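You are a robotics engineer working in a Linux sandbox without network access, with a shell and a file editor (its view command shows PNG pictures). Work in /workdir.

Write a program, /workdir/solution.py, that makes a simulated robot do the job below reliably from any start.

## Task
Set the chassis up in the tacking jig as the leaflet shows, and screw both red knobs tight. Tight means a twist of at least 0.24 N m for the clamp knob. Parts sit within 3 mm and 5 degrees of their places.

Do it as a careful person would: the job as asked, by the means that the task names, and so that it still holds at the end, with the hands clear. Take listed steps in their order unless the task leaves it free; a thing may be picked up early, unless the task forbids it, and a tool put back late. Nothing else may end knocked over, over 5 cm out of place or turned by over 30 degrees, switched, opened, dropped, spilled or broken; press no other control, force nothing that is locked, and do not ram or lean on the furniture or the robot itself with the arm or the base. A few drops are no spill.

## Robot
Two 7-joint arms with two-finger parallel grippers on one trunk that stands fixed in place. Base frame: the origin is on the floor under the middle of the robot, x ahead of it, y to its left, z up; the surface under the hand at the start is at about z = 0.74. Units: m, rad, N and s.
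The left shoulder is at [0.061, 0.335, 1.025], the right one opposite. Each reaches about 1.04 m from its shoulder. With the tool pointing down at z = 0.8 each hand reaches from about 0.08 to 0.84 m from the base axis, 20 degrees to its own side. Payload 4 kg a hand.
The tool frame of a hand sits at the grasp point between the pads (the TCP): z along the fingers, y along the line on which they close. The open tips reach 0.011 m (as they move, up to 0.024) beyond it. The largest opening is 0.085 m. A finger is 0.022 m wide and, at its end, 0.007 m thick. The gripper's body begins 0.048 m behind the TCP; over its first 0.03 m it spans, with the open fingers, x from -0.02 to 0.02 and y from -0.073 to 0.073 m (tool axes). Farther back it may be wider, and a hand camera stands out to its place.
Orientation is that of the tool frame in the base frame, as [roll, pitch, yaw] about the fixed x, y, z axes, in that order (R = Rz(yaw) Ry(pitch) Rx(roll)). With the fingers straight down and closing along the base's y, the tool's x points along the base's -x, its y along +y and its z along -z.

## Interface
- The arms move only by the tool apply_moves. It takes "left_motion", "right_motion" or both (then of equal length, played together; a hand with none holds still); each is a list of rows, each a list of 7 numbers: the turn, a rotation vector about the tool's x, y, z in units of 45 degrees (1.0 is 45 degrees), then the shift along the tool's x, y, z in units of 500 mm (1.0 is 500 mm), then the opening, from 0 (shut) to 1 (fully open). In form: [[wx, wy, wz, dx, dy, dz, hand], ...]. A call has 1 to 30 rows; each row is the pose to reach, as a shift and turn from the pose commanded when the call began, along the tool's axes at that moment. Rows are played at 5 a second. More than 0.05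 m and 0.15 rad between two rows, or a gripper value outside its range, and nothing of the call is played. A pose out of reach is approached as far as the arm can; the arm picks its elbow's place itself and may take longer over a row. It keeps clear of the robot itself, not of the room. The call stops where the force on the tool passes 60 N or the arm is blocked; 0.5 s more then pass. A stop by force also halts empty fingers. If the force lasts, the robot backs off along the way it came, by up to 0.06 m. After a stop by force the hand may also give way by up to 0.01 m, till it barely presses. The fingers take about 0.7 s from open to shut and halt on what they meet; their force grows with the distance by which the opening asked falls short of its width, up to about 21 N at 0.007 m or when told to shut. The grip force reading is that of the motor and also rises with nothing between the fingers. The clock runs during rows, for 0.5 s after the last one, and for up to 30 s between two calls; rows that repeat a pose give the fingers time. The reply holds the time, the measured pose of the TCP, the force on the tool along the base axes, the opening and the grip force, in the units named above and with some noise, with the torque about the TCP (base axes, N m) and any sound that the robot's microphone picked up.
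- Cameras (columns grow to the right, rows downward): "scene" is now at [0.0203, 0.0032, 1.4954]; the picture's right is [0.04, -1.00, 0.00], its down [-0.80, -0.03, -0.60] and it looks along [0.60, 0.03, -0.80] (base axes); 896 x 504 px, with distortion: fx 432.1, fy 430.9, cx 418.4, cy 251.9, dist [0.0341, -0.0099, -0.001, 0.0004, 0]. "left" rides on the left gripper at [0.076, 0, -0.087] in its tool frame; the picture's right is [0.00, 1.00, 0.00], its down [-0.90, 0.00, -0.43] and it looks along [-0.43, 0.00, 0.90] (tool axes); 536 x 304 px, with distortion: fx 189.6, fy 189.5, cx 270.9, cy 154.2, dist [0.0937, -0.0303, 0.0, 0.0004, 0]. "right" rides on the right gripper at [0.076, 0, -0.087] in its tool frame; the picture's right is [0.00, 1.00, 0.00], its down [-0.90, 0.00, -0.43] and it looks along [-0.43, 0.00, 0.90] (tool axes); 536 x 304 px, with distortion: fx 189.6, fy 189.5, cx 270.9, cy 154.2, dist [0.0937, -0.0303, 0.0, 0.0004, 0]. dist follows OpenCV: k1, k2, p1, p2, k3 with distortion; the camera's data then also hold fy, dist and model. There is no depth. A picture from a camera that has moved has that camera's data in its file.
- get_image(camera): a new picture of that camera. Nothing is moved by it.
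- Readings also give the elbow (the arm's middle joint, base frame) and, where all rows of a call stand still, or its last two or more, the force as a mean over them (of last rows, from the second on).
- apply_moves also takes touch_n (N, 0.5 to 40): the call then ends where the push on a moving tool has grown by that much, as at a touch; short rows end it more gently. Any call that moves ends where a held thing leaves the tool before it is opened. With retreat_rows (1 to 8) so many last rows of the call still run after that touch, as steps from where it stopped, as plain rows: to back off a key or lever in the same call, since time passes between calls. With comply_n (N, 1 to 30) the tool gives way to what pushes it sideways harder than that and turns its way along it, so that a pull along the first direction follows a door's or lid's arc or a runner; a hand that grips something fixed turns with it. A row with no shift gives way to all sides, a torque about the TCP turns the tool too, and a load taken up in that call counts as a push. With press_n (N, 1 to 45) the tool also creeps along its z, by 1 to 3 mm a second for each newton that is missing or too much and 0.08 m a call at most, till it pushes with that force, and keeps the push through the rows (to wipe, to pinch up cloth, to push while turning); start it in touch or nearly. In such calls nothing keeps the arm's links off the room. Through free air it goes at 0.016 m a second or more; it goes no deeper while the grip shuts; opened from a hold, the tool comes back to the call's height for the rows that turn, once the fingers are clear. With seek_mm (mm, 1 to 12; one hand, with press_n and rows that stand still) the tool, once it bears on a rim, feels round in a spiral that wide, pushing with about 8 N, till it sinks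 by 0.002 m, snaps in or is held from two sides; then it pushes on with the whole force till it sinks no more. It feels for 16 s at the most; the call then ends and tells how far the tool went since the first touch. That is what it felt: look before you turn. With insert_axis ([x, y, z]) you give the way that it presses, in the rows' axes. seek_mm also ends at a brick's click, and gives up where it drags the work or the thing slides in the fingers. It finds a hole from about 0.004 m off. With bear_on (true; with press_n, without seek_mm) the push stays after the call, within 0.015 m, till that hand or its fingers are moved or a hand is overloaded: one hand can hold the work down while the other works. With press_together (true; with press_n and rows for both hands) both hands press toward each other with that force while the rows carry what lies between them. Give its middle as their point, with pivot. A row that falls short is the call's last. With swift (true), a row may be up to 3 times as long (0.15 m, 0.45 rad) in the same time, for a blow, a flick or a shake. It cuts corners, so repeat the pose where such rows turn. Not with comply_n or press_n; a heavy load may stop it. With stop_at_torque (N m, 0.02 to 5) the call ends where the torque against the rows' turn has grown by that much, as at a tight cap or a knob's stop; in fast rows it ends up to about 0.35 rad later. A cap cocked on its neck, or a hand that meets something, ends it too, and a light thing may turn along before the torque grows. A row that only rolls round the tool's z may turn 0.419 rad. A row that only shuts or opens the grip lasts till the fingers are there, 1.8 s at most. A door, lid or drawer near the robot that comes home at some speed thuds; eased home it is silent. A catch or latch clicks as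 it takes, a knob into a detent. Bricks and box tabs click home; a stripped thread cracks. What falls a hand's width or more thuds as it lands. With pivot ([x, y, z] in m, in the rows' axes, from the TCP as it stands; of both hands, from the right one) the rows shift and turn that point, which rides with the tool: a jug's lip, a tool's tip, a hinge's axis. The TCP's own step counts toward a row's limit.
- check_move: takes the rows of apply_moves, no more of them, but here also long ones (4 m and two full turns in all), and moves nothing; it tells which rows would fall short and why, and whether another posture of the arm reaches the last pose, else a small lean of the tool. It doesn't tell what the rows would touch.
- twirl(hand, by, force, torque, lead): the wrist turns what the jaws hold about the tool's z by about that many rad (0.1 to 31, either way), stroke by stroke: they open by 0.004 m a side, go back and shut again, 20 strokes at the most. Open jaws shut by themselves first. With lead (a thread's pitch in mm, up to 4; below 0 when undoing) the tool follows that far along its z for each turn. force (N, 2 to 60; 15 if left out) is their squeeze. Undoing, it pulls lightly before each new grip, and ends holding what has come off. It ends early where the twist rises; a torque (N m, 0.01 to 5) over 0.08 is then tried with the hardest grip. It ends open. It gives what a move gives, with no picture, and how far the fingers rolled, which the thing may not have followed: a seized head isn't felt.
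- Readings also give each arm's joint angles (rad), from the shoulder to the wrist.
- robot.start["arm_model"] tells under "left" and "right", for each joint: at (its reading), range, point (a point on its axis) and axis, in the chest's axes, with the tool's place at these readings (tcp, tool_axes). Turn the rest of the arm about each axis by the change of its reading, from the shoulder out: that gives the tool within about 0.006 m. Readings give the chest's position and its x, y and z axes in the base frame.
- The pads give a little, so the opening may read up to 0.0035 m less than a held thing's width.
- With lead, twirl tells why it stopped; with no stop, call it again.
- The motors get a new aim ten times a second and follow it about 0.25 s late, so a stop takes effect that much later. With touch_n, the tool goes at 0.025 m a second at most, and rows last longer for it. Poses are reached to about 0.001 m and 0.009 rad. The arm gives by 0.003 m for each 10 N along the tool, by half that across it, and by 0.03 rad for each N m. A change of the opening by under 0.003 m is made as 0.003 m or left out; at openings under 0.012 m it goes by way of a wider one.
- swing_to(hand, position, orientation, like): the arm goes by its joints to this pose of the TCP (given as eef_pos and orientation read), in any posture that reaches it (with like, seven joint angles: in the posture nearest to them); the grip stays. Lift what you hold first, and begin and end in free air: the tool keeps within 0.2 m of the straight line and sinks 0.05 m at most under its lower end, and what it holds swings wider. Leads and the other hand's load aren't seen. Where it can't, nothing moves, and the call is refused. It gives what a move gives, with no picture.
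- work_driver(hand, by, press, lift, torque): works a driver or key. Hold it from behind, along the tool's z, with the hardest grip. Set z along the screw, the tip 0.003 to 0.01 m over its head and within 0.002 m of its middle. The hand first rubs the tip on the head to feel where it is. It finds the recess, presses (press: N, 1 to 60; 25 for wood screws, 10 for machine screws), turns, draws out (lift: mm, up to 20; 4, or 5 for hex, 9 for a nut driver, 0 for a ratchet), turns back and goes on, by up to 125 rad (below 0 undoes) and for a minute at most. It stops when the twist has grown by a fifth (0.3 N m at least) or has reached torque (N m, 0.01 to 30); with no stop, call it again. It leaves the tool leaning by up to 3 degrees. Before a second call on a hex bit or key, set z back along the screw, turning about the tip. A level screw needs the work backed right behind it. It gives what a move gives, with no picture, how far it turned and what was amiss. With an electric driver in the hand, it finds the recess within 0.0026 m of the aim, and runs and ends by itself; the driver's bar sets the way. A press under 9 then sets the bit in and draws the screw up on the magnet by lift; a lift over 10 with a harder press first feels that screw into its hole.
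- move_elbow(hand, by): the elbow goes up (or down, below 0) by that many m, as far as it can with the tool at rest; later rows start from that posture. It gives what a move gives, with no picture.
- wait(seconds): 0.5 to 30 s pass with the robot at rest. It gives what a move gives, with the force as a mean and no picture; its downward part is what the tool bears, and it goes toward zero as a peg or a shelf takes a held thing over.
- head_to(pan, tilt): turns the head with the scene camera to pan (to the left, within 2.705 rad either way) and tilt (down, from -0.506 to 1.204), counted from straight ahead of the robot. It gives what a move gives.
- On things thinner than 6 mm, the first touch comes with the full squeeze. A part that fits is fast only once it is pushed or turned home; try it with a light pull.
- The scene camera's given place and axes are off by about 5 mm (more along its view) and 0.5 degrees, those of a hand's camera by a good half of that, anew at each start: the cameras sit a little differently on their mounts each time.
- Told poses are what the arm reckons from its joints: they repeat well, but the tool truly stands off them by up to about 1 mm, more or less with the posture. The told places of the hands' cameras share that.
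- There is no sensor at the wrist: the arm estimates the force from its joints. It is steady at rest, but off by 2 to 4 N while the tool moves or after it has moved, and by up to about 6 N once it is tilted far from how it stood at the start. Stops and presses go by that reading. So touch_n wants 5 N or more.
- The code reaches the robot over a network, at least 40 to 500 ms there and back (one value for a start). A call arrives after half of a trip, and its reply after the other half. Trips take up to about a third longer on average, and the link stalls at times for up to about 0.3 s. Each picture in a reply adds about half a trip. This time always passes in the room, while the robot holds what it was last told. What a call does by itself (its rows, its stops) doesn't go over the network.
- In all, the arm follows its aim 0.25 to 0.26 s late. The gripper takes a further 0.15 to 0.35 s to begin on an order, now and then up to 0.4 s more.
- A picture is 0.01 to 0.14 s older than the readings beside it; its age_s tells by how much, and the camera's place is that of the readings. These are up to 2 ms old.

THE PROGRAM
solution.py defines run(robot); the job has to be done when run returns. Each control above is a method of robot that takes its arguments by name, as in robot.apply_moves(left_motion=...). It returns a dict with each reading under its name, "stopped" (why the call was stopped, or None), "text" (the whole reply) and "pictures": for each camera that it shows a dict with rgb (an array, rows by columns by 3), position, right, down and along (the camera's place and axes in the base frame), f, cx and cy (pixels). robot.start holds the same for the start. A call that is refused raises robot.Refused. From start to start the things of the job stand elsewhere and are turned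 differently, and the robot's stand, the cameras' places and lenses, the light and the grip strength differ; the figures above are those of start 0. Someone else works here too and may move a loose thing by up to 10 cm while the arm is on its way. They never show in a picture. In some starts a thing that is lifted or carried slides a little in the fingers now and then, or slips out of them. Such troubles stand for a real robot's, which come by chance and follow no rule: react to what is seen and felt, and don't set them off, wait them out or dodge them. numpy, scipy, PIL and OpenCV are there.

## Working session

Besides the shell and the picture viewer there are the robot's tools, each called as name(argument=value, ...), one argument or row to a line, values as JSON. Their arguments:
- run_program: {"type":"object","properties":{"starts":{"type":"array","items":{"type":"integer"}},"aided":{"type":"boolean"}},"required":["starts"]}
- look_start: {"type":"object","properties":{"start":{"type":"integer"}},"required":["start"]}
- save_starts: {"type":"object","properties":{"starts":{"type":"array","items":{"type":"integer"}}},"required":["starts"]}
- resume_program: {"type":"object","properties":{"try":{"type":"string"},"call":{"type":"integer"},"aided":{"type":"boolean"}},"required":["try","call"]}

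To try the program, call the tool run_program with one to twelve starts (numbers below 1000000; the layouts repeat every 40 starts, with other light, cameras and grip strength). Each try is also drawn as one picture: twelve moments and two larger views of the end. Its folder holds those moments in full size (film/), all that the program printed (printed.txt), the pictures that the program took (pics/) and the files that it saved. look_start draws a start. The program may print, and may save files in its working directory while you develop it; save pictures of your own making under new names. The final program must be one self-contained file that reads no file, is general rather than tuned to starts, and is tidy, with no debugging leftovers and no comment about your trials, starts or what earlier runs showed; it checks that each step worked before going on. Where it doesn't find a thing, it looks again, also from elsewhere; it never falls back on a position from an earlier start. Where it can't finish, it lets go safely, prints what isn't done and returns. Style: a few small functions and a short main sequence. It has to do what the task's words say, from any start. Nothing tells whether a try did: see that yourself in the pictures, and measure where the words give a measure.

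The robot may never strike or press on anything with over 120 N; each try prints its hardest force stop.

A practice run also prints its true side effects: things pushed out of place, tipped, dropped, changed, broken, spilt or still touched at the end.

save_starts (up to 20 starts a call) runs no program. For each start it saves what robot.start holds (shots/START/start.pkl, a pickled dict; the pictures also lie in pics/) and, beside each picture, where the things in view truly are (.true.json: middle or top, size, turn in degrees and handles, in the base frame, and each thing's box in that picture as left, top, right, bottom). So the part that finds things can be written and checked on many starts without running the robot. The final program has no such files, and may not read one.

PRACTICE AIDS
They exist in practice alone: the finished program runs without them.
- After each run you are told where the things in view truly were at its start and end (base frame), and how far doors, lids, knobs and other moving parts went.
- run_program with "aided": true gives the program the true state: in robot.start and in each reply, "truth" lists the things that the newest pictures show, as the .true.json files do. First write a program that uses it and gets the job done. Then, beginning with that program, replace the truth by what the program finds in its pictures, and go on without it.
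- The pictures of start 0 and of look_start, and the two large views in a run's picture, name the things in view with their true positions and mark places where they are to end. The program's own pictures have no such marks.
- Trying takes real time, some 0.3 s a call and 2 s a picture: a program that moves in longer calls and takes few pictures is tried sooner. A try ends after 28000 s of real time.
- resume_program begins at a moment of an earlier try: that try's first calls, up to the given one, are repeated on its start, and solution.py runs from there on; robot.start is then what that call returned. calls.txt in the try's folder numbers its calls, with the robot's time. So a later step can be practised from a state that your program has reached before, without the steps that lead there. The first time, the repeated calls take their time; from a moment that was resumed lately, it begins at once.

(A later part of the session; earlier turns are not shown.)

```bash
cd /workdir; mkdir -p dev; cat > dev/geo.py <<'E'
import numpy as np, cv2, pickle, json
from scipy.spatial.transform import Rotation as Rot
def K(p): return np.array([[p['f'],0,p['cx']],[0,p.get('fy',p['f']),p['cy']],[0,0,1.]])
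def Rc(p): return np.array([p['right'],p['down'],p['along']],float).T
def rays(p,uv):
    uv=np.asarray(uv,float).reshape(-1,1,2)
    n=cv2.undistortPointsIter(uv,K(p),np.asarray(p['dist'],float),None,None,(3,50,1e-9)).reshape(-1,2)
    return np.c_[n,np.ones(len(n))]@Rc(p).T
def onz(p,uv,z):
    d=rays(p,uv); c=np.asarray(p['position'])
    return c+d*((z-c[2])/d[:,2])[:,None]
def proj(p,X):
    X=(np.asarray(X,float).reshape(-1,3)-p['position'])@Rc(p)
    return cv2.projectPoints(X,np.zeros(3),np.zeros(3),K(p),np.asarray(p['dist'],float))[0].reshape(-1,2)
def start(s): return pickle.load(open(f'/workdir/shots/{s}/start.pkl','rb'))
E
cd dev; python3 -c "
from geo import *
p=start(0)['pictures']['scene']
print(onz(p,[(350,173),(518,185)],0.74))
d=rays(p,[(349,40),(538,50)]); print(d)
for x in (0.85,0.88,0.9,0.95): print(p['position']+d*((x-p['position'][0])/d[:,0])[:,None])
print(onz(p,[(340,211),(475,215),(478,269),(330,264)],0.76))
"
cat > ../solution.py <<'E'
import numpy as np, time, pickle
from scipy.spatial.transform import Rotation as Rot
def run(robot):
    st=robot.start
    t=time.time()
    r=robot.apply_moves(right_motion=[[0,0,0,0,0,0.02,1]])
    print(time.time()-t, list(r.keys()), list(r['pictures'].keys())); print(r['text'])
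    t=time.time()
    r=robot.get_image(camera='right')
    print(time.time()-t, list(r.keys()), list(r['pictures'].keys())); print(r['text'])
    t=time.time()
    r=robot.check_move(right_motion=[[0,0,0,0,0,0.02,1],[0,0,0,-2,0,0.02,1]])
    print(time.time()-t, list(r.keys())); print(r['text'])
    t=time.time()
    r=robot.swing_to(hand='right',position=[0.5,-0.2,1.0],orientation=[3.1416,0,2.0])
    print(time.time()-t, list(r.keys())); print(r['text'])
    t=time.time()
    r=robot.head_to(pan=0,tilt=0.9)
    print(time.time()-t, list(r.keys()), list(r['pictures'].keys())); print(r['text'])
    print(dir(robot))
    print(st.get('truth'))
E
```

```text
[[ 0.83735763  0.21099955  0.74      ]
 [ 0.81110077 -0.21099571  0.74      ]]
[[ 0.98490179  0.20019334 -0.50261976]
 [ 0.98410647 -0.23333533 -0.51683114]]
[[ 0.85        0.17184668  1.07198355]
 [ 0.85       -0.19352497  1.05965975]]
[[ 0.88        0.17794455  1.05667381]
 [ 0.88       -0.20063809  1.04390441]]
[[ 0.9         0.18200979  1.04646731]
 [ 0.9        -0.20538016  1.03340085]]
[[ 0.95        0.1921729   1.02095108]
 [ 0.95       -0.21723535  1.00714194]]
[[ 0.68806169  0.21115186  0.76      ]
 [ 0.68857053 -0.09833695  0.76      ]
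 [ 0.53795144 -0.09893682  0.76      ]
 [ 0.53793998  0.20943409  0.76      ]]
```

run_program(
  starts=[0],
  aided=true,
)

```text
start 0: the program ran to its end; ended at 6 s after 5 calls; force stops 0; side effects: none; picture: runs/003_start0/film.png
truly, at the start (base frame, m): chassis channel middle [0.443, 0.077, 0.76], turned -54.0 degrees; spine plate middle [0.707, 0.312, 0.767], turned -115.0 degrees; vented end wall middle [0.655, 0.399, 0.767], turned -25.0 degrees; arched divider middle [0.623, 0.33, 0.767], turned -25.0 degrees; arched divider middle [0.607, 0.295, 0.767], turned -25.0 degrees; vented end wall middle [0.639, 0.365, 0.767], turned -25.0 degrees; copper backing bar middle [0.479, -0.293, 0.746], turned 93.0 degrees; locating pin middle [0.603, -0.289, 0.762], turned 177.0 degrees; weld boss middle [0.587, 0.103, 0.768], turned -177.0 degrees; heel post middle [0.561, -0.276, 0.775], turned 84.0 degrees; clamp strap middle [0.514, -0.208, 0.745], turned -122.0 degrees; thick washer middle [0.664, -0.264, 0.768], turned -96.0 degrees; copper backing bar middle [0.909, -0.309, 0.746], turned -176.0 degrees; locating pin middle [0.527, -0.386, 0.762], turned -28.0 degrees; weld boss middle [0.587, 0.034, 0.768], turned -148.0 degrees; heel post middle [0.787, -0.031, 0.775], turned -7.0 degrees
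truly, at the end (base frame, m): chassis channel middle [0.443, 0.077, 0.76], turned -54.0 degrees; spine plate middle [0.707, 0.312, 0.767], turned -115.0 degrees; vented end wall middle [0.655, 0.399, 0.767], turned -25.0 degrees; arched divider middle [0.623, 0.33, 0.767], turned -25.0 degrees; arched divider middle [0.607, 0.295, 0.767], turned -25.0 degrees; vented end wall middle [0.639, 0.365, 0.767], turned -25.0 degrees; copper backing bar middle [0.479, -0.293, 0.746], turned 93.0 degrees; locating pin middle [0.603, -0.289, 0.762], turned 177.0 degrees; weld boss middle [0.587, 0.103, 0.768], turned -177.0 degrees; heel post middle [0.561, -0.276, 0.775], turned 84.0 degrees; clamp strap middle [0.514, -0.208, 0.745], turned -122.0 degrees; thick washer middle [0.664, -0.264, 0.768], turned -96.0 degrees; copper backing bar middle [0.909, -0.309, 0.746], turned -176.0 degrees; locating pin middle [0.527, -0.386, 0.762], turned -28.0 degrees; weld boss middle [0.587, 0.034, 0.768], turned -148.0 degrees; heel post middle [0.787, -0.031, 0.775], turned -7.0 degrees
'__new__', '__reduce__', '__reduce_ex__', '__repr__', '__setattr__', '__sizeof__', '__static_attributes__', '__str__', '__subclasshook__', '__weakref__', '_answer', '_n', 'start']
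[{'name': 'chassis channel', 'centre': [0.443, 0.077, 0.76], 'size': [0.16, 0.1, 0.04], 'yaw': -54.0, 'tilt': 0, 'foot_top_z': [0.74, 0.78]}, {'name': 'spine plate', 'centre': [0.707, 0.312, 0.767], 'size': [0.156, 0.002, 0.038], 'yaw': -115.0, 'tilt': 0, 'foot_top_z': [0.748, 0.786]}, {'name': 'vented end wall', 'centre': [0.655, 0.399, 0.767], 'size': [0.108, 0.002, 0.038], 'yaw': -25.0, 'tilt': 0, 'foot_top_z': [0.748, 0.786]}, {'name': 'arched divider', 'centre': [0.623, 0.33, 0.767], 'size': [0.108, 0.002, 0.038], 'yaw': -25.0, 'tilt': 0, 'foot_top_z': [0.748, 0.786]}, {'name': 'arched divider', 'centre': [0.607, 0.295, 0.767], 'size': [0.108, 0.002, 0.038], 'yaw': -25.0, 'tilt': 0, 'foot_top_z': [0.748, 0.786]}, {'name': 'vented end wall', 'centre': [0.639, 0.365, 0.767], 'size': [0.108, 0.002, 0.038], 'yaw': -25.0, 'tilt': 0, 'foot_top_z': [0.748, 0.786]}, {'name': 'copper backing bar', 'centre': [0.479, -0.293, 0.746], 'size': [0.016, 0.11, 0.012], 'yaw': 93.0, 'tilt': 0, 'foot_top_z': [0.74, 0.752]}, {'name': 'locating pin', 'centre': [0.603, -0.289, 0.762], 'size': [0.016, 0.016, 0.044], 'yaw': 177.0, 'tilt': 0, 'foot_top_z': [0.74, 0.784]}, {'name': 'weld boss', 'centre': [0.587, 0.103, 0.768], 'size': [0.016, 0.016, 0.016], 'yaw': -177.0, 'tilt': 0, 'foot_top_z': [0.76, 0.776]}, {'name': 'heel post', 'centre': [0.561, -0.276, 0.775], 'size': [0.018, 0.018, 0.069], 'yaw': 84.0, 'tilt': 0, 'foot_top_z': [0.74, 0.809]}, {'name': 'clamp strap', 'centre': [0.514, -0.208, 0.745], 'size': [0.082, 0.025, 0.01], 'yaw': -122.0, 'tilt': 0, 'foot_top_z': [0.74, 0.75]}, {'name': 'thick washer', 'centre': [0.664, -0.264, 0.768], 'size': [0.023, 0.023, 0.004], 'yaw': -96.0, 'tilt': 0, 'foot_top_z': [0.766, 0.77]}, {'name': 'copper backing bar', 'centre': [0.909, -0.309, 0.746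], 'size': [0.016, 0.11, 0.012], 'yaw': -176.0, 'tilt': 0, 'foot_top_z': [0.74, 0.752]}, {'name': 'locating pin', 'centre': [0.527, -0.386, 0.762], 'size': [0.016, 0.016, 0.044], 'yaw': -28.0, 'tilt': 0, 'foot_top_z': [0.74, 0.784]}, {'name': 'weld boss', 'centre': [0.587, 0.034, 0.768], 'size': [0.016, 0.016, 0.016], 'yaw': -148.0, 'tilt': 0, 'foot_top_z': [0.76, 0.776]}, {'name': 'heel post', 'centre': [0.787, -0.031, 0.775], 'size': [0.018, 0.018, 0.069], 'yaw': -7.0, 'tilt': 0, 'foot_top_z': [0.74, 0.809]}]
```

```bash
cd /workdir; ls -R runs/003_start0 | head -50; cut -c1-900 runs/003_start0/printed.txt; cat runs/003_start0/calls.txt
```

```text
runs/003_start0:
calls.txt
film
film.png
pics
printed.txt
solution.py

runs/003_start0/film:
00_0s.png
01_0s.png
02_0s.png
03_6s.png
04_6s.png
05_6s.png
06_6s.png
07_6s.png
08_6s.png
09_6s.png
10_6s.png
11_6s.png

runs/003_start0/pics:
000_left.json
000_left.png
000_right.json
000_right.png
000_scene.json
000_scene.png
002_right.json
002_right.png
0.6579062938690186 ['stopped', 'text', 'time', 'left_eef_pos', 'left_orientation', 'left_ft_force', 'left_wrist_torque', 'left_finger_gap', 'left_grasp_force', 'left_joint angles', 'left_elbow', 'right_eef_pos', 'right_orientation', 'right_ft_force', 'right_wrist_torque', 'right_finger_gap', 'right_grasp_force', 'right_joint angles', 'right_elbow', "right joints allow a turn about the tool's z of", 'chest position', 'chest axes', 'head pan, tilt', 'truth', 'pictures'] []
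time: 1.3
left_eef_pos: [0.4267, 0.1716, 1.1173]
left_orientation: [3.142, 0.002, -3.14]
left_ft_force: [0.1, 0.0, 0.1]
left_wrist_torque: [0.0, 0.01, 0.01]
left_finger_gap: 0.0851
left_grasp_force: 0.0
left_joint angles: [0.138, 0.223, -0.349, 1.389, 0.077, 1.541, 2.658]
left_elbow: [0.151, 0.3229, 1.436]
right_eef_pos: [0.4917, -0.2323, 1.0325]
right_orientation: [3.141, 0.002, 3.14]
right_ft_force: [0.3, -0.6, 0.4]
right_wrist_torque: [0.19, 0.18, -0.02]
right_finger_gap: 0.0851
right_grasp_force: 0.1
right_joint angles: [-0.459, 0.569, -1.141, 1.471, 0.52, 1.429, 2.447]
right_elbow: [0.255, -0.436, 1.3822]
right joints allow a turn about the tool's z of: [6.109, -1.047]
chest position: [0.0001, -0.0, 1.0247]
chest axes: [[1.0, 0.0, 0.0], [0.0, 1.0, 0.0], [0.0, 0.0, 1.0]]
head pan, tilt: [0.042, 0.922]
0.6358187198638916 ['stopped', 'text', 'taken', 'truth', 'pictures'] ['right']
taken
0.5356364250183105 ['stopped', 'text', 'right hand would fall short', 'truth', 'pictures']
right hand would fall short: row 2 (row 2: joint 4 at its end (1 is at the shoulder); short by 0.77 m and 0.0 rad; no clear posture reaches the last pose from here)
1.5950791835784912 ['stopped', 'text', 'time', 'left_eef_pos', 'left_orientation', 'left_ft_force', 'left_wrist_torque', 'left_finger_gap', 'left_grasp_force', 'left_joint angles', 'left_elbow', 'right_eef_pos', 'right_orientation', 'right_ft_force', 'right_wrist_torque', 'right_finger_gap', 'right_grasp_force', 'right_joint angles', 'right_elbow', 'chest position', 'chest axes', 'head pan, tilt', 'truth', 'pictures']
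time: 4.8
left_eef_pos: [0.4267, 0.1716, 1.1173]
left_orientation: [3.142, 0.002, -3.14]
left_ft_force: [0.2, 0.4, 0.0]
left_wrist_torque: [-0.04, 0.03, 0.0]
left_finger_gap: 0.0851
left_grasp_force: 0.0
left_joint angles: [0.138, 0.223, -0.349, 1.389, 0.077, 1.541, 2.658]
left_elbow: [0.151, 0.3229, 1.436]
right_eef_pos: [0.5004, -0.2002, 1.0]
right_orientation: [-3.141, 0.002, 2.002]
right_ft_force: [-1.0, -2.1, -0.5]
right_wrist_torque: [0.22, -0.02, -0.09]
right_finger_gap: 0.0851
right_grasp_force: 0.0
right_joint angles: [0.079, 0.417, -0.307, 1.503, 0.133, 1.241, 1.599]
right_elbow: [0.229, -0.323, 1.4098]
chest position: [0.0001, -0.0, 1.0247]
chest axes: [[1.0, 0.0, 0.0], [0.0, 1.0, 0.0], [0.0, 0.0, 1.0]]
head pan, tilt: [0.042, 0.922]
0.6487827301025391 ['stopped', 'text', 'time', 'left_eef_pos', 'left_orientation', 'left_ft_force', 'left_wrist_torque', 'left_finger_gap', 'left_grasp_force', 'left_joint angles', 'left_elbow', 'right_eef_pos', 'right_orientation', 'right_ft_force', 'right_wrist_torque', 'right_finger_gap', 'right_grasp_force', 'right_joint angles', 'right_elbow', 'chest position', 'chest axes', 'head pan, tilt', 'truth', 'pictures'] []
time: 5.9
left_eef_pos: [0.4267, 0.1716, 1.1173]
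left_orientation: [3.142, 0.002, -3.14]
left_ft_force: [0.2, 0.4, 0.0]
left_wrist_torque: [-0.04, 0.04, -0.01]
left_finger_gap: 0.0851
left_grasp_force: 0.0
left_joint angles: [0.138, 0.223, -0.349, 1.389, 0.077, 1.541, 2.658]
left_elbow: [0.151, 0.3229, 1.436]
right_eef_pos: [0.5004, -0.2002, 0.9998]
right_orientation: [-3.141, 0.002, 2.003]
right_ft_force: [-1.0, -2.2, -0.2]
right_wrist_torque: [0.24, -0.02, -0.09]
right_finger_gap: 0.0851
right_grasp_force: 0.1
right_joint angles: [0.077, 0.417, -0.309, 1.503, 0.133, 1.241, 1.599]
right_elbow: [0.229, -0.323, 1.4098]
chest position: [0.0001, -0.0, 1.0247]
chest axes: [[1.0, 0.0, 0.0], [0.0, 1.0, 0.0], [0.0, 0.0, 1.0]]
head pan, tilt: [0.0, 0.901]
['Refused', '__class__', '__delattr__', '__dict__', '__dir__', '__doc__', '__eq__', '__firstlineno__', '__format__', '__ge__', '__getattr__', '__getattribute__', '__getstate__', '__gt__', '__hash__', '__init__', '__init_subclass__', '__le__', '__lt__', '__module__', '__ne__', '__new__', '__reduce__', '__reduce_ex__', '__repr__', '__setattr__', '__sizeof__', '__static_attributes__', '__str__', '__subclasshook__', '__weakref__', '_answer', '_n', 'start']
[{'name': 'chassis channel', 'centre': [0.443, 0.077, 0.76], 'size': [0.16, 0.1, 0.04], 'yaw': -54.0, 'tilt': 0, 'foot_top_z': [0.74, 0.78]}, {'name': 'spine plate', 'centre': [0.707, 0.312, 0.767], 'size': [0.156, 0.002, 0.038], 'yaw': -115.0, 'tilt': 0, 'foot_top_z': [0.748, 0.786]}, {'name': 'vented end wall', 'centre': [0.655, 0.399, 0.767], 'size': [0.108, 0.002, 0.038], 'yaw': -25.0, 'tilt': 0, 'foot_top_z': [0.748, 0.786]}, {'name': 'arched divider', 'centre': [0.623, 0.33, 0.767], 'size': [0.108, 0.002, 0.038], 'yaw': -25.0, 'tilt': 0, 'foot_top_z': [0.748, 0.786]}, {'name': 'arched divider', 'centre': [0.607, 0.295, 0.767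], 'size': [0.108, 0.002, 0.038], 'yaw': -25.0, 'tilt': 0, 'foot_top_z': [0.748, 0.786]}, {'name': 'vented end wall', 'centre': [0.639, 0.365, 0.767], 'size': [0.108, 0.002, 0.038], 'yaw': -25.0, 'tilt': 0, 'foot_top_z': [0.748, 0.786]}, {'name': 'copper backing
1 1.3 s apply_moves
2 1.4 s get_image
3 1.5 s check_move
4 4.8 s swing_to
5 5.9 s head_to
```

```bash
cd /workdir; cat > dev/core0.py <<'E'
import numpy as np, time, pickle, cv2
from scipy.spatial.transform import Rotation as Rot
def down(yaw,pitch=0): return Rot.from_euler('xyz',[np.pi,pitch,yaw]).as_matrix()
class Arm:
    def __init__(s,robot,hand):
        s.r=robot; s.h=hand; s.read(robot.start); s.g=1.0 if s.gap>0.08 else s.gap/0.085; s.shots=[]
    def read(s,r):
        s.last=r
        s.p=np.array(r[s.h+'_eef_pos']); s.R=Rot.from_euler('xyz',r[s.h+'_orientation']).as_matrix()
        s.f=np.array(r[s.h+'_ft_force']); s.gap=r[s.h+'_finger_gap']; s.q=np.array(r[s.h+'_joint angles']); return r
    def go(s,p=None,R=None,g=None,step=0.045,hold=0,**kw):
        p=s.p if p is None else np.array(p,float); R=s.R if R is None else R
        if g is not None: s.g=g
        w=Rot.from_matrix(s.R.T@R).as_rotvec(); d=s.R.T@(p-s.p)
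        n=int(max(1,np.ceil(np.linalg.norm(d)/step),np.ceil(np.linalg.norm(w)/0.14)))
        rows=[[*(w*k/n/(np.pi/4)),*(d*k/n/0.5),s.g] for k in range(1,n+1)]
        rows+=[rows[-1]]*hold
        r=s.read(s.r.apply_moves(**{s.h+'_motion':[[float(x) for x in row] for row in rows]},**kw))
        if r['stopped']: print('stopped',r['stopped'])
        return r
    def swing(s,p,R,**kw):
        return s.read(s.r.swing_to(hand=s.h,position=[float(x) for x in p],orientation=[float(x) for x in Rot.from_matrix(R).as_euler('xyz')],**kw))
    def look(s,tag=''):
        p=s.r.get_image(camera=s.h)['pictures'][s.h]; p['tag']=tag; p['tcp']=s.p.copy(); p['Rt']=s.R.copy(); p['gap']=s.gap; s.shots.append(p); return p
CAM=np.array([0.076,0,-0.087]); ALONG=np.array([-0.432,0,0.902])
def aim(target,dist,yaw,elev):
    "tool pose whose camera looks at target from dist; elev = angle of the view below horizontal, yaw = heading of view"
    R=Rot.from_euler('z',yaw).as_matrix()@Rot.from_euler('y',elev-np.radians(64.4)).as_matrix()@down(np.pi)
    c=np.array(target)-R@ALONG*dist
    return c-R@CAM,R
E
cat dev/core0.py > solution.py; cat >> solution.py <<'E'
def run(robot):
    L=Arm(robot,'left'); A=Arm(robot,'right')
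    L.go([0.35,0.45,1.1])
    b0=np.array([0.837,0.211,0.74]); b1=np.array([0.811,-0.211,0.74]); ey=(b1-b0)/0.4228
    ex=np.cross([0,0,1],ey); up=ex*0.5+np.array([0,0,0.866])
    yaw=np.arctan2(ex[1],ex[0])
    first=True
    for v in (0.23,0.15,0.07):
        for u in ((0.34,0.21,0.08) if v!=0.15 else (0.08,0.21,0.34)):
            t=b0+ey*u+up*(v-0.03)
            p,R=aim(t,0.165,yaw,np.radians(35 if v>0.1 else 45))
            p=p+np.array([0,0,0.0 if v>0.1 else 0.02])
            print(p)
            A.go(p-ex*0.03,R) if first else None
            first=False
            A.go(p,R); A.look(f'leaf {u} {v}')
    A.go(A.p+[-0.1,0,0.15])
    pickle.dump(A.shots,open('leaf.pkl','wb'))
E
```

```text
(no output)
```

run_program(
  starts=[0],
)

```text
start 0: the program ran to its end; ended at 21 s after 21 calls; force stops 0; side effects: none; picture: runs/004_start0/film.png
truly, at the start (base frame, m): chassis channel middle [0.443, 0.077, 0.76], turned -54.0 degrees; spine plate middle [0.707, 0.312, 0.767], turned -115.0 degrees; vented end wall middle [0.655, 0.399, 0.767], turned -25.0 degrees; arched divider middle [0.623, 0.33, 0.767], turned -25.0 degrees; arched divider middle [0.607, 0.295, 0.767], turned -25.0 degrees; vented end wall middle [0.639, 0.365, 0.767], turned -25.0 degrees; copper backing bar middle [0.479, -0.293, 0.746], turned 93.0 degrees; locating pin middle [0.603, -0.289, 0.762], turned 177.0 degrees; weld boss middle [0.587, 0.103, 0.768], turned -177.0 degrees; heel post middle [0.561, -0.276, 0.775], turned 84.0 degrees; clamp strap middle [0.514, -0.208, 0.745], turned -122.0 degrees; thick washer middle [0.664, -0.264, 0.768], turned -96.0 degrees; copper backing bar middle [0.909, -0.309, 0.746], turned -176.0 degrees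; locating pin middle [0.527, -0.386, 0.762], turned -28.0 degrees; weld boss middle [0.587, 0.034, 0.768], turned -148.0 degrees; heel post middle [0.787, -0.031, 0.775], turned -7.0 degrees
truly, at the end (base frame, m): chassis channel middle [0.443, 0.077, 0.76], turned -54.0 degrees; spine plate middle [0.707, 0.312, 0.767], turned -115.0 degrees; vented end wall middle [0.655, 0.399, 0.767], turned -25.0 degrees; arched divider middle [0.623, 0.33, 0.767], turned -25.0 degrees; arched divider middle [0.607, 0.295, 0.767], turned -25.0 degrees; vented end wall middle [0.639, 0.365, 0.767], turned -25.0 degrees; copper backing bar middle [0.479, -0.293, 0.746], turned 93.0 degrees; locating pin middle [0.603, -0.289, 0.762], turned 177.0 degrees; weld boss middle [0.587, 0.103, 0.768], turned -177.0 degrees; heel post middle [0.561, -0.276, 0.775], turned 84.0 degrees; clamp strap middle [0.514, -0.208, 0.745], turned -122.0 degrees; thick washer middle [0.664, -0.264, 0.768], turned -96.0 degrees; copper backing bar middle [0.909, -0.309, 0.746], turned -176.0 degrees; locating pin middle [0.527, -0.386, 0.762], turned -28.0 degrees; weld boss middle [0.587, 0.034, 0.768], turned -148.0 degrees; heel post middle [0.787, -0.031, 0.775], turned -7.0 degrees
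[ 0.88971177 -0.1328925   0.96938422]
[ 0.89770609 -0.00313848  0.96938422]
[0.90570041 0.12661554 0.96938422]
[0.8657761  0.12907533 0.90010422]
[ 8.57781776e-01 -6.78686395e-04  9.00104216e-01]
[ 0.84978745 -0.13043271  0.90010422]
[ 0.81999886 -0.12859739  0.85452726]
[0.82799318 0.00115663 0.85452726]
[0.8359875  0.13091065 0.85452726]
```

```bash
cd /workdir; ls runs/004_start0 runs/004_start0/pics; cat > dev/show.py <<'E'
import sys,pickle,numpy as np,cv2
from PIL import Image,ImageDraw
def sheet(ims,out,cols=3,scale=1,tags=None):
    ims=[Image.fromarray(np.ascontiguousarray(i)) for i in ims]
    ims=[i.resize((int(i.width*scale),int(i.height*scale)),Image.LANCZOS) for i in ims]
    w=max(i.width for i in ims);h=max(i.height for i in ims)
    W=Image.new('RGB',(w*cols,h*((len(ims)+cols-1)//cols)))
    for k,i in enumerate(ims):
        ImageDraw.Draw(i).text((3,3),str(tags[k]) if tags else str(k),fill='yellow',font_size=16)
        W.paste(i,((k%cols)*w,(k//cols)*h))
    W.save(out)
E
cd dev; python3 -c "
from geo import *; from show import *
S=pickle.load(open('../runs/004_start0/leaf.pkl','rb'))
b0=np.array([0.837,0.211,0.74]); b1=np.array([0.811,-0.211,0.74]); ey=(b1-b0)/0.4228
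ex=np.cross([0,0,1],ey); up=ex*0.5+np.array([0,0,0.866])
sheet([s['rgb'] for s in S],'../v/a.png',3,1.1)
"
```

```text
runs/004_start0:
calls.txt
film
film.png
leaf.pkl
pics
printed.txt
solution.py

runs/004_start0/pics:
000_left.json
000_left.png
000_right.json
000_right.png
000_scene.json
000_scene.png
005_right.json
005_right.png
007_right.json
007_right.png
009_right.json
009_right.png
012_right.json
012_right.png
014_right.json
014_right.png
016_right.json
016_right.png
018_right.json
018_right.png
021_right.json
021_right.png
023_right.json
023_right.png
```

View /workdir/v/a.png

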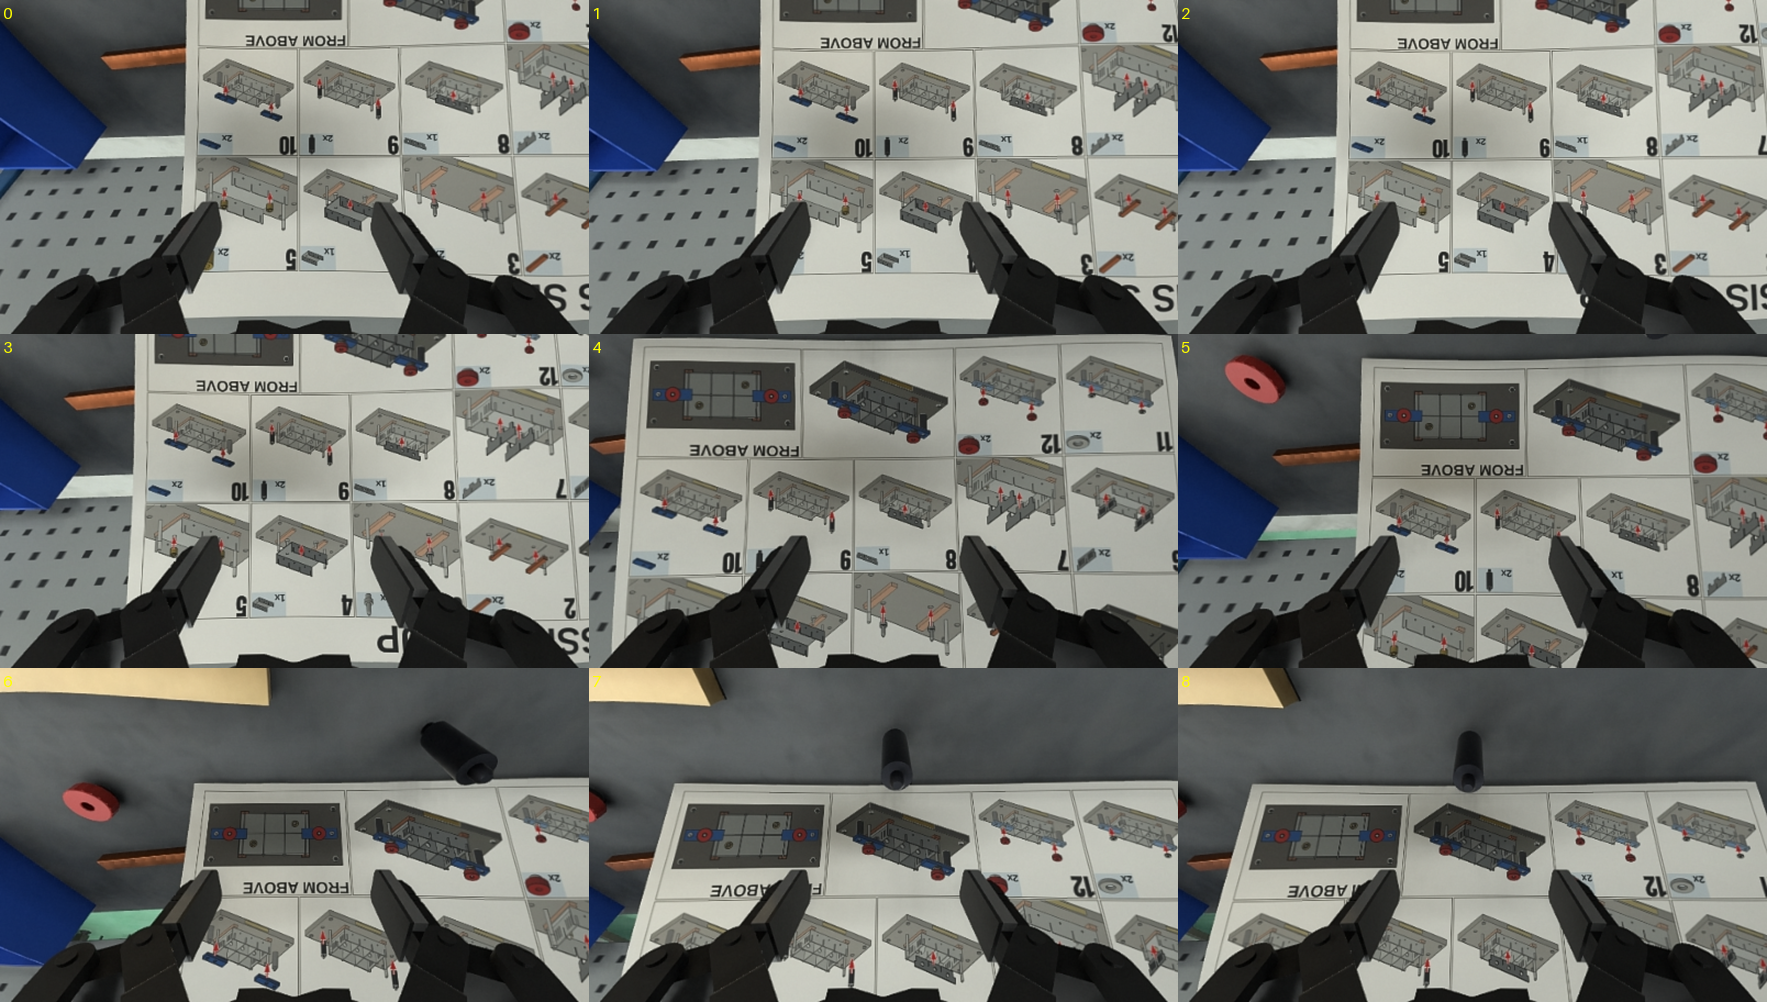

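```bash
cd /workdir/dev; python3 -c "
from geo import *; from show import *
S=pickle.load(open('../runs/004_start0/leaf.pkl','rb'))
for s in S: print(s['tcp'])
def c(i,x0,y0,x1,y1): return S[i]['rgb'][y0:y1,x0:x1][::-1,::-1]
sheet([c(5,180,10,500,130),c(4,30,110,350,230),c(4,216,0,536,120), c(4,216,105,536,225)],'../v/a.png',1,4.2)
sheet([c(2,160,140,400,250),c(3,296,140,536,250),c(0,170,140,410,250)],'../v/b.png',1,5)
"
```

```text
[ 0.8851 -0.1331  0.9701]
[ 0.8847 -0.1227  0.9685]
[ 0.8835 -0.1137  0.9685]
[ 0.8809 -0.0949  0.9619]
[ 0.8615 -0.0249  0.9149]
[ 0.8493 -0.1296  0.9015]
[ 0.8208 -0.1287  0.8528]
[ 0.824  -0.0405  0.8541]
[ 0.8226 -0.0306  0.8545]
```

View /workdir/v/a.png

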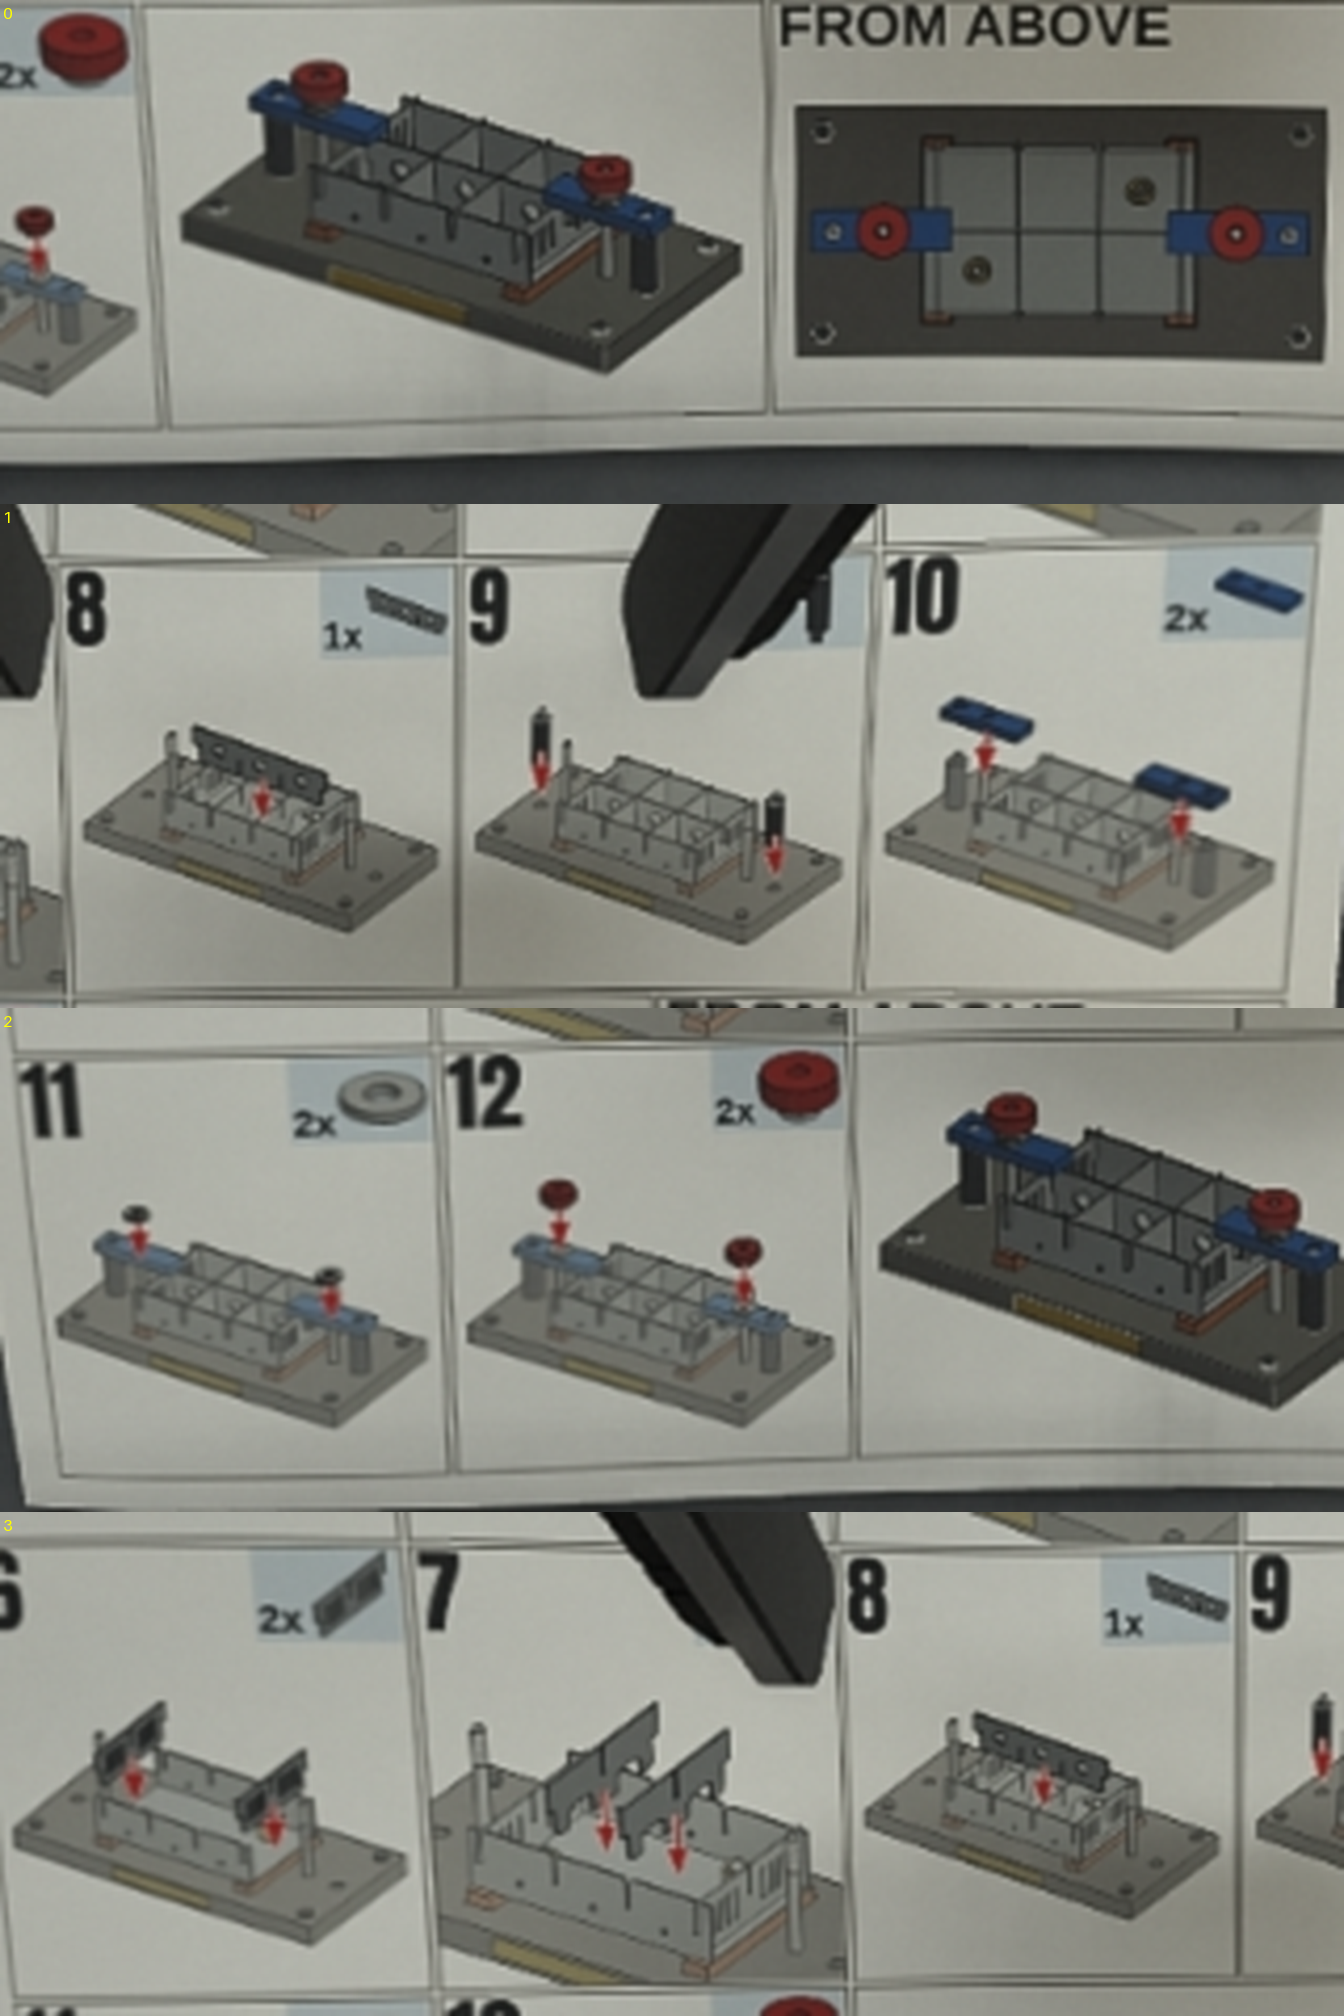

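View /workdir/v/b.png

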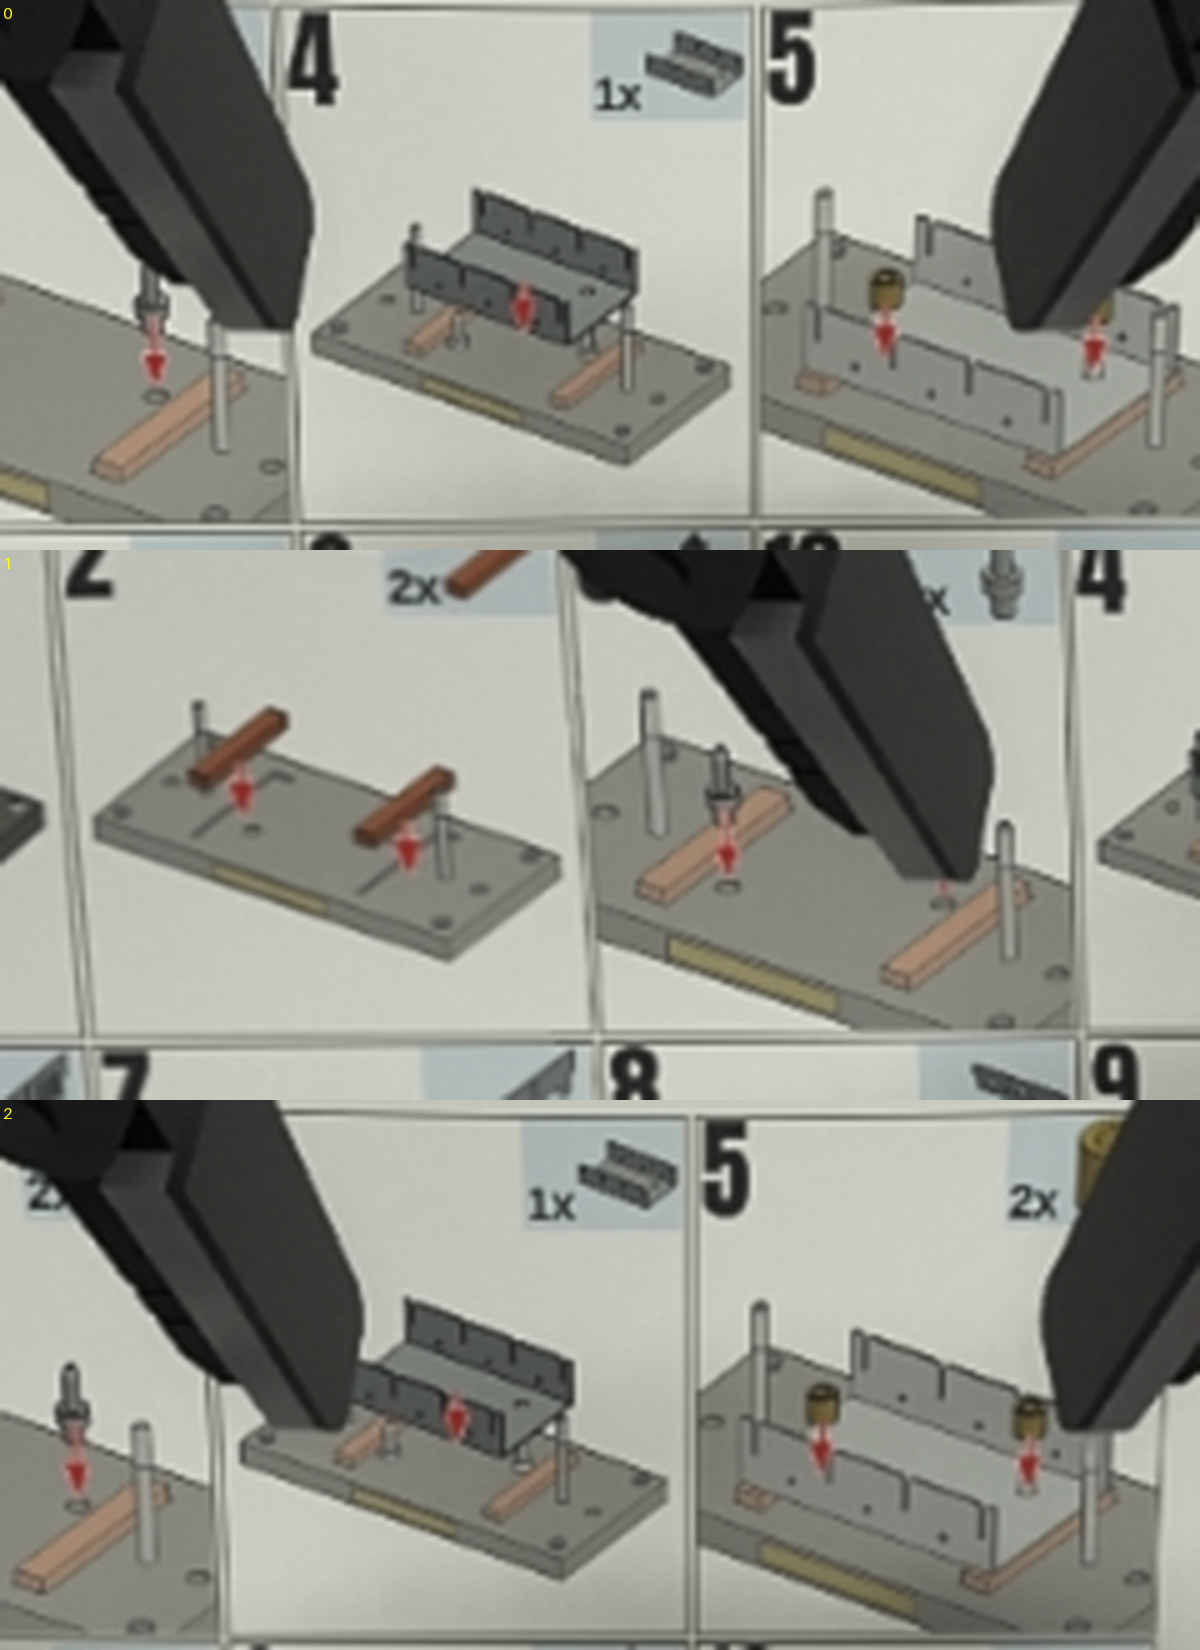

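```bash
cd /workdir; cat dev/core0.py > solution.py; cat >> solution.py <<'E'
def view(A,t,dist,yaw,elev,tag):
    p,R=aim(t,dist,np.radians(yaw),np.radians(elev))
    if np.linalg.norm(p-A.p)>0.12 or np.linalg.norm(Rot.from_matrix(A.R.T@R).as_rotvec())>0.6:
        A.go([*A.p[:2],max(A.p[2],0.93)])
        try: A.swing([*p[:2],max(p[2],0.93)],R)
        except A.r.Refused as e: print(tag,e); return
    A.go(p,R); A.go(p,R,hold=1)
    print(tag,np.round(A.p-p,4),np.round(Rot.from_matrix(A.R.T@R).as_rotvec(),4),A.q)
    A.look(tag)
def run(robot):
    L=Arm(robot,'left'); A=Arm(robot,'right')
    L.go([0.35,0.5,1.1])
    J=np.array([0.613,0.056,0.76])
    for yaw in (0,-45,-90,-135,-180,-225,-270):
        view(A,J,0.25,yaw,64.4,f'jig {yaw}')
    for yaw in (0,-90,-180):
      for dy in (0.07,-0.07):
        view(A,J+[0,dy,0],0.215,yaw,64.4,f'jigc {yaw} {dy}')
    view(A,[0.443,0.077,0.76],0.17,-54,64.4,'chan')
    view(A,[0.443,0.077,0.76],0.17,-144,64.4,'chan')
    view(A,[0.443,0.077,0.76],0.17,36,45,'chan')
    view(A,[0.527,-0.386,0.76],0.16,0,64.4,'pin')
    view(A,[0.527,-0.386,0.76],0.15,20,30,'pin')
    view(A,[0.561,-0.276,0.79],0.16,45,30,'post')
    view(A,[0.514,-0.208,0.75],0.15,-30,64.4,'strap')
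    view(A,[0.664,-0.264,0.77],0.15,-180,64.4,'washer')
    view(A,[0.664,-0.264,0.77],0.15,-160,40,'washer')
    view(A,[0.80,-0.28,0.76],0.15,0,64.4,'knob')
    view(A,[0.80,-0.28,0.76],0.17,0,35,'knob')
    view(A,J+[0,-0.105,0.06],0.15,30,35,'stud')
    A.go([*A.p[:2],1.0]); A.swing([0.4,-0.4,1.1],down(np.pi))
    Rk=np.array([0.645,0.335,0.765])
    view(L,Rk,0.19,-25,64.4,'rack')
    view(L,Rk,0.19,-115,64.4,'rack')
    view(L,Rk,0.19,-205,64.4,'rack')
    view(L,[0.655,0.399,0.77],0.15,-115,35,'wall')
    view(L,[0.607,0.295,0.77],0.15,65,45,'div')
    view(L,[0.707,0.312,0.77],0.15,-205,45,'spine')
    view(L,[0.707,0.312,0.77],0.16,-25,40,'spine')
    view(L,[0.443,0.077,0.76],0.17,-144,35,'chan')
    for yaw in (0,-90,-180):
        view(L,J,0.25,yaw,64.4,f'jig {yaw}')
    L.go([*L.p[:2],1.0])
    pickle.dump((A.shots,L.shots),open('shots.pkl','wb'))
E
```

```text
(no output)
```

run_program(
  starts=[0],
)

```text
start 0: the program ran to its end; ended at 290 s after 168 calls; force stops 0; side effects: none; picture: runs/005_start0/film.png
truly, at the start (base frame, m): chassis channel middle [0.443, 0.077, 0.76], turned -54.0 degrees; spine plate middle [0.707, 0.312, 0.767], turned -115.0 degrees; vented end wall middle [0.655, 0.399, 0.767], turned -25.0 degrees; arched divider middle [0.623, 0.33, 0.767], turned -25.0 degrees; arched divider middle [0.607, 0.295, 0.767], turned -25.0 degrees; vented end wall middle [0.639, 0.365, 0.767], turned -25.0 degrees; copper backing bar middle [0.479, -0.293, 0.746], turned 93.0 degrees; locating pin middle [0.603, -0.289, 0.762], turned 177.0 degrees; weld boss middle [0.587, 0.103, 0.768], turned -177.0 degrees; heel post middle [0.561, -0.276, 0.775], turned 84.0 degrees; clamp strap middle [0.514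, -0.208, 0.745], turned -122.0 degrees; thick washer middle [0.664, -0.264, 0.768], turned -96.0 degrees; copper backing bar middle [0.909, -0.309, 0.746], turned -176.0 degrees; locating pin middle [0.527, -0.386, 0.762], turned -28.0 degrees; weld boss middle [0.587, 0.034, 0.768], turned -148.0 degrees; heel post middle [0.787, -0.031, 0.775], turned -7.0 degrees
truly, at the end (base frame, m): chassis channel middle [0.443, 0.077, 0.76], turned -54.0 degrees; spine plate middle [0.707, 0.312, 0.767], turned -115.0 degrees; vented end wall middle [0.655, 0.399, 0.767], turned -25.0 degrees; arched divider middle [0.623, 0.33, 0.767], turned -25.0 degrees; arched divider middle [0.607, 0.295, 0.767], turned -25.0 degrees; vented end wall middle [0.639, 0.365, 0.767], turned -25.0 degrees; copper backing bar middle [0.479, -0.293, 0.746], turned 93.0 degrees; locating pin middle [0.603, -0.289, 0.762], turned 177.0 degrees; weld boss middle [0.587, 0.103, 0.768], turned -177.0 degrees; heel post middle [0.561, -0.276, 0.775], turned 84.0 degrees; clamp strap middle [0.514, -0.208, 0.745], turned -122.0 degrees; thick washer middle [0.664, -0.264, 0.768], turned -96.0 degrees; copper backing bar middle [0.909, -0.309, 0.746], turned -176.0 degrees; locating pin middle [0.527, -0.386, 0.762], turned -28.0 degrees; weld boss middle [0.587, 0.034, 0.768], turned -148.0 degrees; heel post middle [0.787, -0.031, 0.775], turned -7.0 degrees
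t found no way there; nothing moved
jigc -180 -0.07 [ 0.0002  0.0002 -0.    ] [ 0.0004  0.     -0.002 ] [ 0.661  0.993  0.431  0.876 -0.368  1.333 -0.326]
chan [0.0003 0.0002 0.0003] [ 0.0016 -0.005  -0.0001] [ 0.475  0.902 -0.641  1.372  0.567  1.051  0.986]
chan [0.0007 0.0001 0.0014] [-0.0036 -0.     -0.0013] [ 0.929  0.799  0.211  1.398 -0.188  0.963 -0.045]
chan [-0.0001  0.0008 -0.001 ] [ 0.0005 -0.0016  0.0031] [ 0.442  0.745 -0.651  1.836  1.072  0.581  1.997]
pin [-0.0004 -0.0003  0.0004] [-0.0066 -0.004   0.0016] [-0.756  1.072 -1.227  1.684  1.082  1.222  2.391]
pin [-0.     -0.0005  0.0001] [ 0.0016  0.0016 -0.0029] [-1.194  1.157 -1.286  2.281  1.984  0.674  2.124]
post [ 0.0005 -0.0004 -0.0002] [-0.0067  0.0016 -0.0031] [-1.023  1.145 -1.368  2.08   1.459  0.614  2.845]
strap [-0.0001 -0.0013  0.0002] [ 0.0006  0.     -0.002 ] [-0.283  0.92  -0.897  1.703  0.859  0.962  1.665]
washer [-0.0002 -0.0005 -0.0006] [-0.0006  0.003   0.003 ] [ 0.119  0.892  0.023  1.218 -0.021  1.035 -0.089]
washer [-0.0018 -0.      0.0003] [-0.0075 -0.0398 -0.0305] [0.147 1.414 0.021 0.108 0.058 1.998 0.19 ]
knob it found no way there; nothing moved
knob [-0.0009  0.0002  0.0002] [ 0.0012 -0.0021  0.0014] [-0.271  1.    -0.698  1.395  1.182  0.616  2.218]
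stud [ 0.0003 -0.0009 -0.0004] [-0.0041 -0.0031  0.0026] [-0.063  0.791 -0.827  1.761  1.246  0.541  2.185]
rack [ 0.     -0.0003 -0.0007] [ 0.0016 -0.002  -0.0033] [ 0.33   0.888  0.688  1.29  -0.564  1.159 -2.304]
rack [-0.0007  0.0004  0.    ] [-0.0006  0.      0.0035] [-0.157  0.852 -0.274  1.23   0.232  1.089 -1.274]
rack [ 0.0002  0.0005 -0.0003] [ 0.0006  0.     -0.0017] [-0.255  0.906 -0.522  1.206  0.447  1.14   0.155]
wall [0.0006 0.0004 0.    ] [ 0.0009 -0.0001 -0.0013] [-0.401  1.251 -0.339  0.585 -0.073  1.655 -0.888]
div [-0.0008  0.0006 -0.0006] [-0.0007 -0.0006 -0.0065] [ 0.021  0.81  -0.398  1.562  0.805  0.935  1.183]
spine it found no way there; nothing moved
spine [-0.0004 -0.0009  0.0002] [-0.0013 -0.0019 -0.0021] [ 0.173  0.796  0.428  1.588 -0.958  0.632 -1.876]
chan [-0.     -0.0001  0.0004] [-0.0005 -0.0001 -0.002 ] [ 0.051  0.901 -0.389  1.443 -0.127  1.14  -0.902]
jig 0 [ 0.0003 -0.0005 -0.0004] [ 0.0016  0.003  -0.0006] [ 0.141  0.911 -0.777  1.148  0.614  1.304  2.274]
jig -90 [-0.0002  0.0005 -0.0013] [ 0.0036 -0.002  -0.0038] [ 0.691  0.864  0.621  1.117 -0.476  1.293 -1.686]
jig -180 [ 0.0004 -0.0002  0.0001] [0.0036 0.002  0.003 ] [ 0.307  0.967 -0.363  0.836  0.3    1.381 -0.581]
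```

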